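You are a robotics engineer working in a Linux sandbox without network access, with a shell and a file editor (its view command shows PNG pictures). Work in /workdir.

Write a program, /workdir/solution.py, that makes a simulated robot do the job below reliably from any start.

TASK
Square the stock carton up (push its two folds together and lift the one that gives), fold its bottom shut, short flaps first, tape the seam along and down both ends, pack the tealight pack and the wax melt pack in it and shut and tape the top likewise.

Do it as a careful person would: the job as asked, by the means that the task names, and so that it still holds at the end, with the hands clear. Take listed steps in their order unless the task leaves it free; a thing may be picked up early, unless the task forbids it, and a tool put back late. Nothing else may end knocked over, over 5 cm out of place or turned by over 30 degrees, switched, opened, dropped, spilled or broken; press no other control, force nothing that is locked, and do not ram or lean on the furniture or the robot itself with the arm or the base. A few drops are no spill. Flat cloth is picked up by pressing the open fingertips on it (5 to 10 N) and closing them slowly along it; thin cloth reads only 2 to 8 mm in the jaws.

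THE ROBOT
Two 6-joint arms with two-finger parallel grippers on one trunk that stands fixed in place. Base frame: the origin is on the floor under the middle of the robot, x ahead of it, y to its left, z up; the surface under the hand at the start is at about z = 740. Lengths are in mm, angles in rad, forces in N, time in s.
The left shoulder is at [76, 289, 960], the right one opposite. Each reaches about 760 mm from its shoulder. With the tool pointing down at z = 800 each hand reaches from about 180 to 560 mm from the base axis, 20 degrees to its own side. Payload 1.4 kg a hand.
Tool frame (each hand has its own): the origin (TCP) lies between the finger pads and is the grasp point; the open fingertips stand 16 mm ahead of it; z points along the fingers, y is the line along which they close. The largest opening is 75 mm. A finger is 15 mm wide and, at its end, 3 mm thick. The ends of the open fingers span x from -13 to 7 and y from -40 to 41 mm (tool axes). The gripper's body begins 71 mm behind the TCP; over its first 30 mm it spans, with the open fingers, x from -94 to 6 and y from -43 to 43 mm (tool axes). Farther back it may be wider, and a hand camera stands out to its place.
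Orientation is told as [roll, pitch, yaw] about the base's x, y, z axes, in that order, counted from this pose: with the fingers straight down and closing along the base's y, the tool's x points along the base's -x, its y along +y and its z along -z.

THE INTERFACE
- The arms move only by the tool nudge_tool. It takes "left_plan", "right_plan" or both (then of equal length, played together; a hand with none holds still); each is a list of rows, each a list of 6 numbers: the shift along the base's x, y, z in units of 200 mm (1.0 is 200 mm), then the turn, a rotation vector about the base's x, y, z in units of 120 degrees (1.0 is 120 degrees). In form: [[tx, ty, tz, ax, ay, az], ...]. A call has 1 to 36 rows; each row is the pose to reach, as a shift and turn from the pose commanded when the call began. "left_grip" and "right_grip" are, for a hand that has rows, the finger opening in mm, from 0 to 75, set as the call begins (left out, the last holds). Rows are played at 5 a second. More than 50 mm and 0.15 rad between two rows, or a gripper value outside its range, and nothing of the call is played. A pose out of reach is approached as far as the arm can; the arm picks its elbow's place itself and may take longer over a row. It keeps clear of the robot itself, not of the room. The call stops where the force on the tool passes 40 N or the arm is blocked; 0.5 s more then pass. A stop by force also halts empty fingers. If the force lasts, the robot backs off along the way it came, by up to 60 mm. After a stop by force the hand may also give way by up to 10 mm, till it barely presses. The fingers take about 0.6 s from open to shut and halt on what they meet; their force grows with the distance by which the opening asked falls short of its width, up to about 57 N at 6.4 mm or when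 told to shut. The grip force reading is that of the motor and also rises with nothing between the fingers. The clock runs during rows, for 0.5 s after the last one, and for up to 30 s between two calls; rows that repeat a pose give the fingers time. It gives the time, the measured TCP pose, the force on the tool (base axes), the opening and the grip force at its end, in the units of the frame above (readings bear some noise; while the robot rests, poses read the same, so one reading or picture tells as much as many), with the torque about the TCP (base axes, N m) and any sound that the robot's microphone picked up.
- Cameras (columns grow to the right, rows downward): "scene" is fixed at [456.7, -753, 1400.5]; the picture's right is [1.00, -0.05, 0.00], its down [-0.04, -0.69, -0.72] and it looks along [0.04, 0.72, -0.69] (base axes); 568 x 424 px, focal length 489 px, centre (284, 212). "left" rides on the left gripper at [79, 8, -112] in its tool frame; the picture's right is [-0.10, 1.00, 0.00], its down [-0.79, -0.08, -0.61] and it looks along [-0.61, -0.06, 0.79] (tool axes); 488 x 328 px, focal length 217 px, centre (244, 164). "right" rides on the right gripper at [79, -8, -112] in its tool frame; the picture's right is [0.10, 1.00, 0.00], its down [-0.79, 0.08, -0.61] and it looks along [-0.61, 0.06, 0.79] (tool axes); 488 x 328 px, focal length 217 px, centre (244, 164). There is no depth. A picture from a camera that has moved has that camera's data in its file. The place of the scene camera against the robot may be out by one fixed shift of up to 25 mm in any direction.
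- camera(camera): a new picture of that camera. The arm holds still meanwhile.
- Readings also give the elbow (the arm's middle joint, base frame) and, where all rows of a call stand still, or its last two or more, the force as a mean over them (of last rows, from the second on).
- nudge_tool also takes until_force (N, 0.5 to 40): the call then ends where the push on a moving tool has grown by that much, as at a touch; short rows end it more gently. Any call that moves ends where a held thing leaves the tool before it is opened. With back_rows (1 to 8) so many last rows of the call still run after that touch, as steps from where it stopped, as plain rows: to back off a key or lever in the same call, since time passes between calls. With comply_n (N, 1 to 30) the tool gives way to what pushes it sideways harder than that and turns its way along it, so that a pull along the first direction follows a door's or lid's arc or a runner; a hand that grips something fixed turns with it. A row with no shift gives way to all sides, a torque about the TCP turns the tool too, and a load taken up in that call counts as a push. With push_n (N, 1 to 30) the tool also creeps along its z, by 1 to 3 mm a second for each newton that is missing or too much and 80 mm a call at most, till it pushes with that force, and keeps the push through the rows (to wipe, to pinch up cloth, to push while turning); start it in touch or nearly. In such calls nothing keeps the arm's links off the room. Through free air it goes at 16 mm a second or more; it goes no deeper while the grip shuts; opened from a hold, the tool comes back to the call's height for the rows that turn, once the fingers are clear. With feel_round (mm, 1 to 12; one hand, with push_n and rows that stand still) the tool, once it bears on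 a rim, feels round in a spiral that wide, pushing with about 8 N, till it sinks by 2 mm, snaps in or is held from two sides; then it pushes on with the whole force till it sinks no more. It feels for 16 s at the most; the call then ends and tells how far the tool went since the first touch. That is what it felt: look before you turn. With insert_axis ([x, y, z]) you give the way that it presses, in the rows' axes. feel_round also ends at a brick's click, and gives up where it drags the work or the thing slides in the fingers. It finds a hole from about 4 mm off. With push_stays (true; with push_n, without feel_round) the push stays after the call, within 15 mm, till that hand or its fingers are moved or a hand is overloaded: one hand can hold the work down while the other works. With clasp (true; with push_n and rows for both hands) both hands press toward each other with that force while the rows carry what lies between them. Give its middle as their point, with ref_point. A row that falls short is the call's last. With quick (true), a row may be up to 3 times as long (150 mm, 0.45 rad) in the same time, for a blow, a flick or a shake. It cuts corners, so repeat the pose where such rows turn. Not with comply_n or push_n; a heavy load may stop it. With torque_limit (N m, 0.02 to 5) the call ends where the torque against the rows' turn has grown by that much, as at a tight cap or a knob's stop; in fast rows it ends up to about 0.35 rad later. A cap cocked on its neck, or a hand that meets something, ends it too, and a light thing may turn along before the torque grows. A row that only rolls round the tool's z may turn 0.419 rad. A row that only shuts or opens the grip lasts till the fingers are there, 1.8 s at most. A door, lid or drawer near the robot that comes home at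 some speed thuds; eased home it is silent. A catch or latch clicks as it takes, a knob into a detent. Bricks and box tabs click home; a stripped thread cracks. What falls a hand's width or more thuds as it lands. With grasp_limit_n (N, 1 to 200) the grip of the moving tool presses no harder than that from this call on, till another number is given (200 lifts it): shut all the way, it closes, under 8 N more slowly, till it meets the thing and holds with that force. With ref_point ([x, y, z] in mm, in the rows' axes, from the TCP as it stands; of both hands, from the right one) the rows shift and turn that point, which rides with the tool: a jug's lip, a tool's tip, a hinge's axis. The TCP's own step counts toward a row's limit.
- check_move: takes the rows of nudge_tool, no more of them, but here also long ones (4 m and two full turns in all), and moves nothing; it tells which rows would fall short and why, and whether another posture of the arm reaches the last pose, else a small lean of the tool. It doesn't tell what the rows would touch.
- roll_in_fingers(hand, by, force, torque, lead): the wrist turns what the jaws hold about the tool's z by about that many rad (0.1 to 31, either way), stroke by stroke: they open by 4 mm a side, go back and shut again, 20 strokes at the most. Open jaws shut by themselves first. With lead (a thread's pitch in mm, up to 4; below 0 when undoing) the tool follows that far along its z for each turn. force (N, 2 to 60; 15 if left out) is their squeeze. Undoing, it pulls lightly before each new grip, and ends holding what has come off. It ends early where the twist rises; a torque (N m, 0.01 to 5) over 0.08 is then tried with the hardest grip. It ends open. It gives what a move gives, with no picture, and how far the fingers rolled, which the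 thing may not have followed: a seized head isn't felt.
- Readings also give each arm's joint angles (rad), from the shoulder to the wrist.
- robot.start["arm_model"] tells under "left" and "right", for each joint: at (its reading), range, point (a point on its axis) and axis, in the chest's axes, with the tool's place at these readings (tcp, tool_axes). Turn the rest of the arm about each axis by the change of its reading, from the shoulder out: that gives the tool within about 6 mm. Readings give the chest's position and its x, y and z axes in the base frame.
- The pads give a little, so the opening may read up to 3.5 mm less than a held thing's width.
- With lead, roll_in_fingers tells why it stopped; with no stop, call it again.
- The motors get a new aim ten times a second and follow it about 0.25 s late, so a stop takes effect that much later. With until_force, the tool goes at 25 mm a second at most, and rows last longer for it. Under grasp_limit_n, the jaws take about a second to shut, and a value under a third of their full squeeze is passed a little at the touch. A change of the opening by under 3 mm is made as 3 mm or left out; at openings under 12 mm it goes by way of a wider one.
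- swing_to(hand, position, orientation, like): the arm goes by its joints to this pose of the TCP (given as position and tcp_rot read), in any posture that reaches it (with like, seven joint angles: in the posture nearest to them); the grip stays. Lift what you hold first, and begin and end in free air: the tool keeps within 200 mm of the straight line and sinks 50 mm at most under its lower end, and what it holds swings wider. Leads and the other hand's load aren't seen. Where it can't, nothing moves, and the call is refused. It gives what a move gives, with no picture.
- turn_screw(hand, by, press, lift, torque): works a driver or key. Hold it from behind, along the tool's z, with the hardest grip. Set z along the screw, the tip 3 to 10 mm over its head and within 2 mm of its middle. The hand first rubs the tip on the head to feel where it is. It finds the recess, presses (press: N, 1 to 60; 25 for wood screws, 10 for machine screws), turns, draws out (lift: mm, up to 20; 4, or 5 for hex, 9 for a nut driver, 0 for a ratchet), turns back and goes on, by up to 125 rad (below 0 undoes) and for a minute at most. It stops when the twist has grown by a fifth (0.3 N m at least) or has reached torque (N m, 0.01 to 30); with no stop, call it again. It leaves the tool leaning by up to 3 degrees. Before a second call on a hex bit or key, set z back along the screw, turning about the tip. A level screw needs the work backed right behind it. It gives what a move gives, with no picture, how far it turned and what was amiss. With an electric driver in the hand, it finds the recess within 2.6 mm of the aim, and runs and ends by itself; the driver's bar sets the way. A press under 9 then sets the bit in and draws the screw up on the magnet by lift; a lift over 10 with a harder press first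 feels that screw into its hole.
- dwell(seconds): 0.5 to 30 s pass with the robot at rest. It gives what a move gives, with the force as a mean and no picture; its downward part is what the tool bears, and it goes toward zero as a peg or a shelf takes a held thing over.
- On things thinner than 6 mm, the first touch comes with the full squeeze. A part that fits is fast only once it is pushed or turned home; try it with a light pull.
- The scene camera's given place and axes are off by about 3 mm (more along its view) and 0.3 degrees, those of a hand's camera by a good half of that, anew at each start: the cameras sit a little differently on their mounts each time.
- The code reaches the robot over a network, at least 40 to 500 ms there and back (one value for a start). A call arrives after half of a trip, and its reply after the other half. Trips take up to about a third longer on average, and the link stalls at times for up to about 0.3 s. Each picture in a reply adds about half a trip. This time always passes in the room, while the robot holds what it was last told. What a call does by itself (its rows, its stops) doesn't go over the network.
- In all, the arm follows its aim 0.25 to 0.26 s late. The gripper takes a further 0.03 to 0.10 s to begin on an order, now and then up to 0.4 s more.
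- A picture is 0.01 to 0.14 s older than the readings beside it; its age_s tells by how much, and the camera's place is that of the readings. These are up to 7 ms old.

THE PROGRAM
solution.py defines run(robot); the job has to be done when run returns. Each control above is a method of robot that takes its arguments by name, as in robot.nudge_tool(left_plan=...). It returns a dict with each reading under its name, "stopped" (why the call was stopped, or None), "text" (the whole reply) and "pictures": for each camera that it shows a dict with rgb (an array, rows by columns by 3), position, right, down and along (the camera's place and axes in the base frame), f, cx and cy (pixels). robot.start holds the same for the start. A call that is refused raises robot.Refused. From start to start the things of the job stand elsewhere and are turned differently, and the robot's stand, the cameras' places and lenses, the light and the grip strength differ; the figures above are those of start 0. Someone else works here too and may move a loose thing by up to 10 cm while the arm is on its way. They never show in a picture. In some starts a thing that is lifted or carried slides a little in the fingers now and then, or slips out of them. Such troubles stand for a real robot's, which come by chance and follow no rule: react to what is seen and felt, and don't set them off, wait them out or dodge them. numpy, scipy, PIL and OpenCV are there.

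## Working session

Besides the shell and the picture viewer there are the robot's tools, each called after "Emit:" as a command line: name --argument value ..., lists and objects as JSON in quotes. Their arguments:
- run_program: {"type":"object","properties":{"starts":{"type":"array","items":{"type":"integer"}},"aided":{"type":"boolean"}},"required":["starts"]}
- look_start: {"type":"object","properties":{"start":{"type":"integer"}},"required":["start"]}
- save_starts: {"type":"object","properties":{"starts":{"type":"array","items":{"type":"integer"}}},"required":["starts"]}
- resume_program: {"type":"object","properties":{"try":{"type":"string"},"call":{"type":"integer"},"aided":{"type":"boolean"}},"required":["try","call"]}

Start 0 reads:
time_s: 0.0
left_position: [320.5, 88.8, 955.5]
left_tcp_rot: [-0.009, 0.0, -0.003]
left_force: [-0.4, 0.5, -0.4]
left_torque: [0.0, 0.02, -0.01]
left_grip_width: 75.0
left_grip_force: 0.0
left_joint angles: [0.602, 0.379, 0.0, 1.471, 1.288, 1.564, 0.6]
left_elbow: [157.0, 232.9, 1205.0]
right_position: [350.7, -179.1, 954.6]
right_tcp_rot: [0.009, 0.0, 0.0]
right_force: [-0.3, -0.7, -0.7]
right_torque: [-0.01, 0.0, -0.02]
right_grip_width: 75.0
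right_grip_force: 0.1
right_joint angles: [0.342, 0.323, 0.0, 1.55, 1.267, 1.562, 0.342]
right_elbow: [158.0, -264.9, 1210.0]
chest position: [0.0, -0.2, 959.9]
chest axes: [[1.0, 0.0, 0.0], [0.0, 1.0, 0.0], [0.0, 0.0, 1.0]]
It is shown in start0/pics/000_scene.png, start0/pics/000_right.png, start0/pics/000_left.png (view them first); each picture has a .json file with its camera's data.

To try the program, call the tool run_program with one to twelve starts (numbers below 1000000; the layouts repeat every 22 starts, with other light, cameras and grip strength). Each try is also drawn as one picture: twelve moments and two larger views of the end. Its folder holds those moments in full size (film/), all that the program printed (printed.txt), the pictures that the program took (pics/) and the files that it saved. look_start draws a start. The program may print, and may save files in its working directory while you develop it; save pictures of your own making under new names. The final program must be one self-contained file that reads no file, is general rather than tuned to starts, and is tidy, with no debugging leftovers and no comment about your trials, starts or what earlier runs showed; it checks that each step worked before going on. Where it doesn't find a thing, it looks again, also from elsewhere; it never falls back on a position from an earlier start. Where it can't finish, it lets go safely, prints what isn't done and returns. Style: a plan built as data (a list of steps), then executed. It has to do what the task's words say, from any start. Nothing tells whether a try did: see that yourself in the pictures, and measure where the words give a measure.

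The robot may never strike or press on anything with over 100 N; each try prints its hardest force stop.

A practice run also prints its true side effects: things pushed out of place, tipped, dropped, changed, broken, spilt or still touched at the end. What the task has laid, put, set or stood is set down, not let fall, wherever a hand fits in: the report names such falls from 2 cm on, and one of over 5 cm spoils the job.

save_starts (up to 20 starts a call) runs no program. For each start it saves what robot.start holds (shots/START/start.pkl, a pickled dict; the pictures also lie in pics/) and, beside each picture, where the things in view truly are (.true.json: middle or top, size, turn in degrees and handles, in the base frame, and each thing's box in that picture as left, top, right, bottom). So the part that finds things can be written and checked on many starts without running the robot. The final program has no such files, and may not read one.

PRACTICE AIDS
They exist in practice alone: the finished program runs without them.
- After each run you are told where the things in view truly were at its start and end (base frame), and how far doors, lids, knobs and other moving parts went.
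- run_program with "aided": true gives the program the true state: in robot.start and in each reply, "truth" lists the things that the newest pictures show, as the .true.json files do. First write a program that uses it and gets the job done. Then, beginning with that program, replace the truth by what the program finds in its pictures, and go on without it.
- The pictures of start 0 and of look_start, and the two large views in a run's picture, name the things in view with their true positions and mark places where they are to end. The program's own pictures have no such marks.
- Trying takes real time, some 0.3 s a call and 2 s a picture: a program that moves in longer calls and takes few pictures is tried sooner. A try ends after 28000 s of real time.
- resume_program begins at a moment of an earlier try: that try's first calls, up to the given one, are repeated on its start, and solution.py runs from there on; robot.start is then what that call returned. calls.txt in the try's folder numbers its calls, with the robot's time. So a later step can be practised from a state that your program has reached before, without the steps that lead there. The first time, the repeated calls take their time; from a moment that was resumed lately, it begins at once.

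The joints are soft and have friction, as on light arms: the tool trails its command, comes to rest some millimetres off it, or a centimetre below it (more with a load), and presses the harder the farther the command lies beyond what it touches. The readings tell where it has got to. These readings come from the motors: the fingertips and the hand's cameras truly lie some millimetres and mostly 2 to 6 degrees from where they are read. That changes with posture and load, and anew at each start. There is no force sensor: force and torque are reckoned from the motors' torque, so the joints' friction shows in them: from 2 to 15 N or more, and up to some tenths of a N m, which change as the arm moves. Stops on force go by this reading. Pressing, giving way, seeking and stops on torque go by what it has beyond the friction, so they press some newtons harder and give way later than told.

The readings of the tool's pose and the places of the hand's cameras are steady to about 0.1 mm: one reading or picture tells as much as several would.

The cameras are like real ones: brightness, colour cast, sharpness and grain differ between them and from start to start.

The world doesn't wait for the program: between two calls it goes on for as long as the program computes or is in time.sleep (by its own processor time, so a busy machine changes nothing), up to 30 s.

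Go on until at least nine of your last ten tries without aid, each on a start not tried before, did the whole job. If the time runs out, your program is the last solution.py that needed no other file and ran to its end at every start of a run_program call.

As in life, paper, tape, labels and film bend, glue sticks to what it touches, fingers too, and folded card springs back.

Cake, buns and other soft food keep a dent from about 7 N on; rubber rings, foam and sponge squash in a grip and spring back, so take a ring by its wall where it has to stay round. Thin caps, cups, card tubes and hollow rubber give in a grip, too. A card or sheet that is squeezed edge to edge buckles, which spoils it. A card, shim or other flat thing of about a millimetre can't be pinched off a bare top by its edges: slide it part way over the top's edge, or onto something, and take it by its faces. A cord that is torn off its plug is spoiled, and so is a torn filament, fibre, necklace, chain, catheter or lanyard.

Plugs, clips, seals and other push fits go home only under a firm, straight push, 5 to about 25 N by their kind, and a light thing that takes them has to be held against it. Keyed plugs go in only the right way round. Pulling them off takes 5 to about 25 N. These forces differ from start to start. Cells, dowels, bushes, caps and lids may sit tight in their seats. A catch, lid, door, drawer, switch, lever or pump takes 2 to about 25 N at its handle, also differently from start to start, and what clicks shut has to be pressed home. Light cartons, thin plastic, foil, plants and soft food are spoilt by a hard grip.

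```bash
cd /workdir; ls -laR . | head -50; cat start0/pics/*.json; nproc; free -g; python3 -V
```

```text
.:
total 16
drwxr-xr-x  4 agent agent 4096 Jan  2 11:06 .
drwxr-xr-x 22 root  root  4096 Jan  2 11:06 ..
drwxr-xr-x  2 agent agent 4096 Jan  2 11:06 pics
drwxr-xr-x  3 agent agent 4096 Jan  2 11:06 start0

./pics:
total 8
drwxr-xr-x 2 agent agent 4096 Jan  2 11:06 .
drwxr-xr-x 4 agent agent 4096 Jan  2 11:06 ..

./start0:
total 12
drwxr-xr-x 3 agent agent 4096 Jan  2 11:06 .
drwxr-xr-x 4 agent agent 4096 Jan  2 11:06 ..
drwxr-xr-x 2 agent agent 4096 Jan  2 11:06 pics

./start0/pics:
total 848
drwxr-xr-x 2 agent agent   4096 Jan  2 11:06 .
drwxr-xr-x 3 agent agent   4096 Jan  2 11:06 ..
-rw-r--r-- 1 agent agent    195 Jan  1  1970 000_left.json
-rw-r--r-- 1 agent agent 215786 Jan  1  1970 000_left.png
-rw-r--r-- 1 agent agent    196 Jan  1  1970 000_right.json
-rw-r--r-- 1 agent agent 263788 Jan  1  1970 000_right.png
-rw-r--r-- 1 agent agent    196 Jan  1  1970 000_scene.json
-rw-r--r-- 1 agent agent 361286 Jan  1  1970 000_scene.png
{"position": [242.7, 97.2, 1068.5], "right": [0.101, 0.9949, -0.0092], "down": [0.7867, -0.0742, 0.6128], "along": [0.609, -0.0691, -0.7901], "f": 216.6, "cx": 244.0, "cy": 164.0, "age_s": 0.122}{"position": [272.9, -188.3, 1068.0], "right": [-0.0977, 0.9952, 0.0091], "down": [0.7871, 0.0716, 0.6126], "along": [0.6089, 0.067, -0.7904], "f": 216.6, "cx": 244.0, "cy": 164.0, "age_s": 0.121}{"position": [456.7, -753.0, 1400.5], "right": [0.9985, -0.0546, 0.0], "down": [-0.0379, -0.6938, -0.7191], "along": [0.0393, 0.718, -0.6949], "f": 489.4, "cx": 284.0, "cy": 212.0, "age_s": 0.116}2
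               total        used        free      shared  buff/cache   available
Mem:               3           0           3           0           0           3
Swap:              0           0           0
Python 3.13.15
```

View /workdir/start0/pics/000_scene.png

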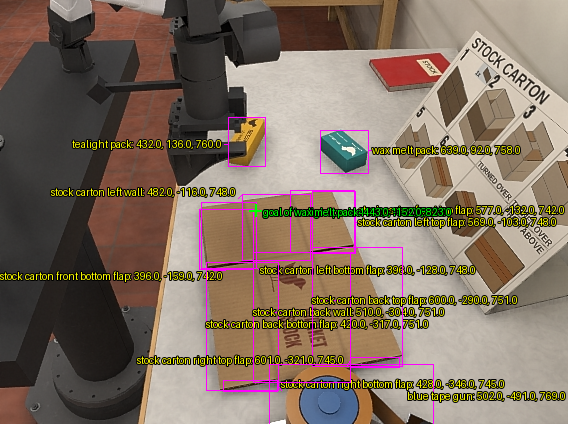

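View /workdir/start0/pics/000_left.png

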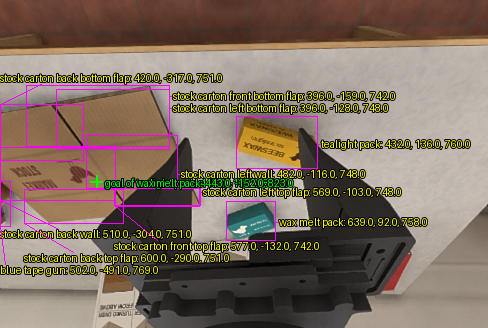

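View /workdir/start0/pics/000_right.png

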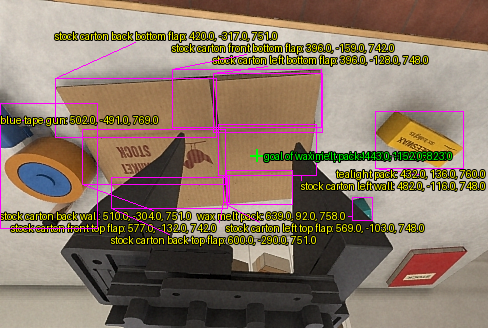

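Emit:
save_starts --starts '[0,1,2,3,4,5,6,7,8,9,10,11,12,13,14,15,16,17,18,19]'

```text
shots/0: start.pkl, pics/000_scene.true.json, pics/000_right.true.json, pics/000_left.true.json
shots/1: start.pkl, pics/000_scene.true.json, pics/000_right.true.json, pics/000_left.true.json
shots/2: start.pkl, pics/000_scene.true.json, pics/000_right.true.json, pics/000_left.true.json
shots/3: start.pkl, pics/000_scene.true.json, pics/000_right.true.json, pics/000_left.true.json
shots/4: start.pkl, pics/000_scene.true.json, pics/000_right.true.json, pics/000_left.true.json
shots/5: start.pkl, pics/000_scene.true.json, pics/000_right.true.json, pics/000_left.true.json
shots/6: start.pkl, pics/000_scene.true.json, pics/000_right.true.json, pics/000_left.true.json
shots/7: start.pkl, pics/000_scene.true.json, pics/000_right.true.json, pics/000_left.true.json
shots/8: start.pkl, pics/000_scene.true.json, pics/000_right.true.json, pics/000_left.true.json
shots/9: start.pkl, pics/000_scene.true.json, pics/000_right.true.json, pics/000_left.true.json
shots/10: start.pkl, pics/000_scene.true.json, pics/000_right.true.json, pics/000_left.true.json
shots/11: start.pkl, pics/000_scene.true.json, pics/000_right.true.json, pics/000_left.true.json
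shots/12: start.pkl, pics/000_scene.true.json, pics/000_right.true.json, pics/000_left.true.json
shots/13: start.pkl, pics/000_scene.true.json, pics/000_right.true.json, pics/000_left.true.json
shots/14: start.pkl, pics/000_scene.true.json, pics/000_right.true.json, pics/000_left.true.json
shots/15: start.pkl, pics/000_scene.true.json, pics/000_right.true.json, pics/000_left.true.json
shots/16: start.pkl, pics/000_scene.true.json, pics/000_right.true.json, pics/000_left.true.json
shots/17: start.pkl, pics/000_scene.true.json, pics/000_right.true.json, pics/000_left.true.json
shots/18: start.pkl, pics/000_scene.true.json, pics/000_right.true.json, pics/000_left.true.json
shots/19: start.pkl, pics/000_scene.true.json, pics/000_right.true.json, pics/000_left.true.json
```

Emit:
save_starts --starts '[20,21]'

```text
shots/20: start.pkl, pics/000_scene.true.json, pics/000_right.true.json, pics/000_left.true.json
shots/21: start.pkl, pics/000_scene.true.json, pics/000_right.true.json, pics/000_left.true.json
```

```bash
cd /workdir; ls -R shots/0; python3 -c "
import json,pickle
d=json.load(open('shots/0/pics/000_scene.true.json'))
for t in (d if isinstance(d,list) else d.items()): print(t)
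s=pickle.load(open('shots/0/start.pkl','rb'))
for k,v in s.items():
    if k=='pictures':
        for c,p in v.items(): print(c,{a:(b if a!='rgb' else b.shape) for a,b in p.items()})
    else: print(k,v)
"
```

```text
shots/0:
pics
start.pkl

shots/0/pics:
000_left.json
000_left.png
000_left.true.json
000_right.json
000_right.png
000_right.true.json
000_scene.json
000_scene.png
000_scene.true.json
('time_s', 0.0)
('things', [{'name': 'tealight pack', 'centre': [432.0, 136.0, 760.0], 'size': [125.0, 46.0, 40.0], 'yaw': -108.0, 'tilt': 0, 'foot_top_z': [740.0, 780.0], 'box': [228, 117, 265, 166]}, {'name': 'stock carton inside', 'top': [443.0, -152.0, 823.0], 'size': [208.0, 148.0], 'yaw': -82.0}, {'name': 'wax melt pack', 'centre': [639.0, 92.0, 758.0], 'size': [95.0, 54.0, 36.0], 'yaw': 118.0, 'tilt': 0, 'foot_top_z': [740.0, 776.0], 'box': [320, 130, 368, 173]}, {'name': 'stock carton left bottom flap', 'centre': [396.0, -128.0, 748.0], 'handles': [[368.0, -158.0, 749.0]], 'moves': 'turns', 'axis': [0.15, -0.99, 0.03], 'pivot': [436.0, -123.0, 748.0], 'now': 0.0, 'shut_open': [90.0, 0.0], 'box': [201, 202, 256, 268]}, {'name': 'stock carton front bottom flap', 'centre': [396.0, -159.0, 742.0], 'handles': [[359.0, -128.0, 742.0]], 'moves': 'turns', 'axis': [-0.15, 0.99, 0.0], 'pivot': [437.0, -153.0, 742.0], 'now': 0.0, 'shut_open': [90.0, 0.0], 'box': [199, 209, 253, 269]}, {'name': 'stock carton left wall', 'centre': [482.0, -116.0, 748.0], 'moves': 'turns', 'axis': [-0.99, -0.15, 0.0], 'pivot': [494.0, -195.0, 749.0], 'now': 2.0, 'shut_open': [90.0, 0.0], 'box': [242, 194, 310, 260]}, {'name': 'stock carton back bottom flap', 'centre': [420.0, -317.0, 751.0], 'handles': [[393.0, -357.0, 751.0]], 'moves': 'turns', 'axis': [0.15, -0.99, 0.0], 'pivot': [460.0, -311.0, 751.0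], 'now': 0.0, 'shut_open': [90.0, 0.0], 'box': [206, 262, 278, 390]}, {'name': 'stock carton right bottom flap', 'centre': [428.0, -346.0, 745.0], 'handles': [[392.0, -326.0, 744.0]], 'moves': 'turns', 'axis': [-0.15, 0.99, -0.03], 'pivot': [468.0, -340.0, 745.0], 'now': -0.0, 'shut_open': [90.0, 0.0], 'box': [223, 380, 277, 391]}, {'name': 'stock carton back wall', 'centre': [510.0, -304.0, 751.0], 'moves': 'turns', 'axis': [-0.99, -0.15, 0.0], 'pivot': [526.0, -413.0, 749.0], 'now': 178.0, 'shut_open': [90.0, 0.0], 'box': [253, 252, 350, 382]}, {'name': 'stock carton left top flap', 'centre': [569.0, -103.0, 748.0], 'handles': [[601.0, -98.0, 748.0]], 'moves': 'turns', 'axis': [-0.15, 0.99, -0.03], 'pivot': [529.0, -109.0, 748.0], 'now': 0.0, 'shut_open': [90.0, 0.0], 'box': [290, 190, 354, 252]}, {'name': 'stock carton front top flap', 'centre': [577.0, -132.0, 742.0], 'handles': [[609.0, -128.0, 742.0]], 'moves': 'turns', 'axis': [0.15, -0.99, 0.0], 'pivot': [537.0, -138.0, 742.0], 'now': 0.0, 'shut_open': [90.0, 0.0], 'box': [312, 191, 355, 253]}, {'name': 'stock carton back top flap', 'centre': [600.0, -290.0, 751.0], 'handles': [[632.0, -286.0, 751.0]], 'moves': 'turns', 'axis': [-0.15, 0.99, 0.0], 'pivot': [560.0, -296.0, 751.0], 'now': 0.0, 'shut_open': [90.0, 0.0], 'box': [312, 247, 402, 366]}, {'name': 'stock carton right top flap', 'centre': [601.0, -321.0, 745.0], 'handles': [[633.0, -316.0, 745.0]], 'moves': 'turns', 'axis': [0.15, -0.99, 0.03], 'pivot': [561.0, -327.0, 745.0], 'now': -0.0, 'shut_open': [90.0, 0.0], 'box': [350, 357, 399, 367]}, {'name': 'blue tape gun', 'centre': [502.0, -491.0, 769.0], 'size': [307.0, 125.0, 58.0], 'yaw': 10.0, 'tilt': 0, 'foot_top_z': [740.0, 798.0], 'handles': [[413.0, -524.0, 769.0]], 'box': [269, 364, 433, 424]}])
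stopped None
text time_s: 0.0
left_position: [320.5, 88.8, 955.5]
left_tcp_rot: [-0.009, 0.0, -0.003]
left_force: [-0.4, 0.5, -0.4]
left_torque: [0.0, 0.02, -0.01]
left_grip_width: 75.0
left_grip_force: 0.0
left_joint angles: [0.602, 0.379, 0.0, 1.471, 1.288, 1.564, 0.6]
left_elbow: [157.0, 232.9, 1205.0]
right_position: [350.7, -179.1, 954.6]
right_tcp_rot: [0.009, 0.0, 0.0]
right_force: [-0.3, -0.7, -0.7]
right_torque: [-0.01, 0.0, -0.02]
right_grip_width: 75.0
right_grip_force: 0.1
right_joint angles: [0.342, 0.323, 0.0, 1.55, 1.267, 1.562, 0.342]
right_elbow: [158.0, -264.9, 1210.0]
chest position: [0.0, -0.2, 959.9]
chest axes: [[1.0, 0.0, 0.0], [0.0, 1.0, 0.0], [0.0, 0.0, 1.0]]
time_s 0.0
left_position [320.5, 88.8, 955.5]
left_tcp_rot [-0.009, 0.0, -0.003]
left_force [-0.4, 0.5, -0.4]
left_torque [0.0, 0.02, -0.01]
left_grip_width 75.0
left_grip_force 0.0
left_joint angles [0.602, 0.379, 0.0, 1.471, 1.288, 1.564, 0.6]
left_elbow [157.0, 232.9, 1205.0]
right_position [350.7, -179.1, 954.6]
right_tcp_rot [0.009, 0.0, 0.0]
right_force [-0.3, -0.7, -0.7]
right_torque [-0.01, 0.0, -0.02]
right_grip_width 75.0
right_grip_force 0.1
right_joint angles [0.342, 0.323, 0.0, 1.55, 1.267, 1.562, 0.342]
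right_elbow [158.0, -264.9, 1210.0]
chest position [0.0, -0.2, 959.9]
chest axes [[1.0, 0.0, 0.0], [0.0, 1.0, 0.0], [0.0, 0.0, 1.0]]
scene {'position': array([ 456.7, -753. , 1400.5]), 'right': array([ 0.9985, -0.0546,  0.    ]), 'down': array([-0.0379, -0.6938, -0.7191]), 'along': array([ 0.0393,  0.718 , -0.6949]), 'f': 489.4, 'cx': 284.0, 'cy': 212.0, 'age_s': 0.116, 'rgb': (424, 568, 3)}
right {'position': array([ 272.9, -188.3, 1068. ]), 'right': array([-0.0977,  0.9952,  0.0091]), 'down': array([0.7871, 0.0716, 0.6126]), 'along': array([ 0.6089,  0.067 , -0.7904]), 'f': 216.6, 'cx': 244.0, 'cy': 164.0, 'age_s': 0.121, 'rgb': (328, 488, 3)}
left {'position': array([ 242.7,   97.2, 1068.5]), 'right': array([ 0.101 ,  0.9949, -0.0092]), 'down': array([ 0.7867, -0.0742,  0.6128]), 'along': array([ 0.609 , -0.0691, -0.7901]), 'f': 216.6, 'cx': 244.0, 'cy': 164.0, 'age_s': 0.122, 'rgb': (328, 488, 3)}
arm_model {'left': {'at': [0.60284, 0.37786, 0.0, 1.47114, 1.2877, 1.56312, 0.5997], 'range': [[-2.58309, 3.01942], [-1.53589, 2.05949], [0.0, 0.0], [0.03491, 3.05433], [-1.53589, 1.53589], [0.03491, 3.10669], [-2.05949, 2.05949]], 'point': [[60.0, 300.0, -40.9], [76.5, 288.6, 0.0], [76.5, 288.6, 0.0], [156.7, 233.4, 245.4], [364.3, 90.5, 235.8], [397.2, 67.9, 161.9], [364.6, 90.0, 126.5]], 'axis': [[0.0, 0.0, -1.0], [0.567, 0.8237, 0.0], [0.0, 0.0, 0.0], [0.567, 0.8237, 0.0], [0.567, 0.8237, 0.0], [0.8237, -0.567, 0.0048], [0.0004, 0.009, 1.0]], 'slides': [False, False, False, False, False, False, False], 'tcp': [320.5, 88.9, -4.5], 'tool_axes': [[-1.0, 0.0033, 0.0004], [0.0033, 1.0, -0.009], [-0.0004, -0.009, -1.0]]}, 'right': {'at': [0.34243, 0.32219, 0.0, 1.55038, 1.26659, 1.56172, 0.34208], 'range': [[-2.58309, 3.01942], [-1.53589, 2.05949], [0.0, 0.0], [0.03491, 3.05433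], [-1.53589, 1.53589], [0.03491, 3.10669], [-2.05949, 2.05949]], 'point': [[60.0, -300.0, -40.9], [78.8, -293.3, 0.0], [78.8, -293.3, 0.0], [157.6, -265.2, 250.4], [394.7, -180.7, 234.9], [432.1, -167.4, 161.0], [394.9, -180.3, 125.6]], 'axis': [[0.0, 0.0, 1.0], [-0.3357, 0.942, 0.0], [0.0, 0.0, 0.0], [-0.3357, 0.942, 0.0], [-0.3357, 0.942, 0.0], [-0.942, -0.3357, -0.0025], [-0.0007, 0.0094, -1.0]], 'slides': [False, False, False, False, False, False, False], 'tcp': [350.8, -179.1, -5.4], 'tool_axes': [[-1.0, -0.0004, 0.0007], [-0.0004, 1.0, 0.0094], [-0.0007, 0.0094, -1.0]]}}
```

```bash
cd /workdir; mkdir -p v; python3 -c "
from PIL import Image
import pickle
ims=[Image.fromarray(pickle.load(open(f'shots/{i}/start.pkl','rb'))['pictures']['scene']['rgb']) for i in range(22)]
print([i.size for i in ims])
for k in range(2):
    W=Image.new('RGB',(568*4,424*3))
    for j,im in enumerate(ims[k*12:k*12+12]): W.paste(im,((j%4)*568,(j//4)*424))
    W.save(f'v/scenes{k}.png')
ims[0].resize((568*3,424*3),Image.LANCZOS).save('v/s0.png')
"
```

```text
[(568, 424), (568, 424), (568, 424), (568, 424), (568, 424), (568, 424), (568, 424), (568, 424), (568, 424), (568, 424), (568, 424), (568, 424), (568, 424), (568, 424), (568, 424), (568, 424), (568, 424), (568, 424), (568, 424), (568, 424), (568, 424), (568, 424)]
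```

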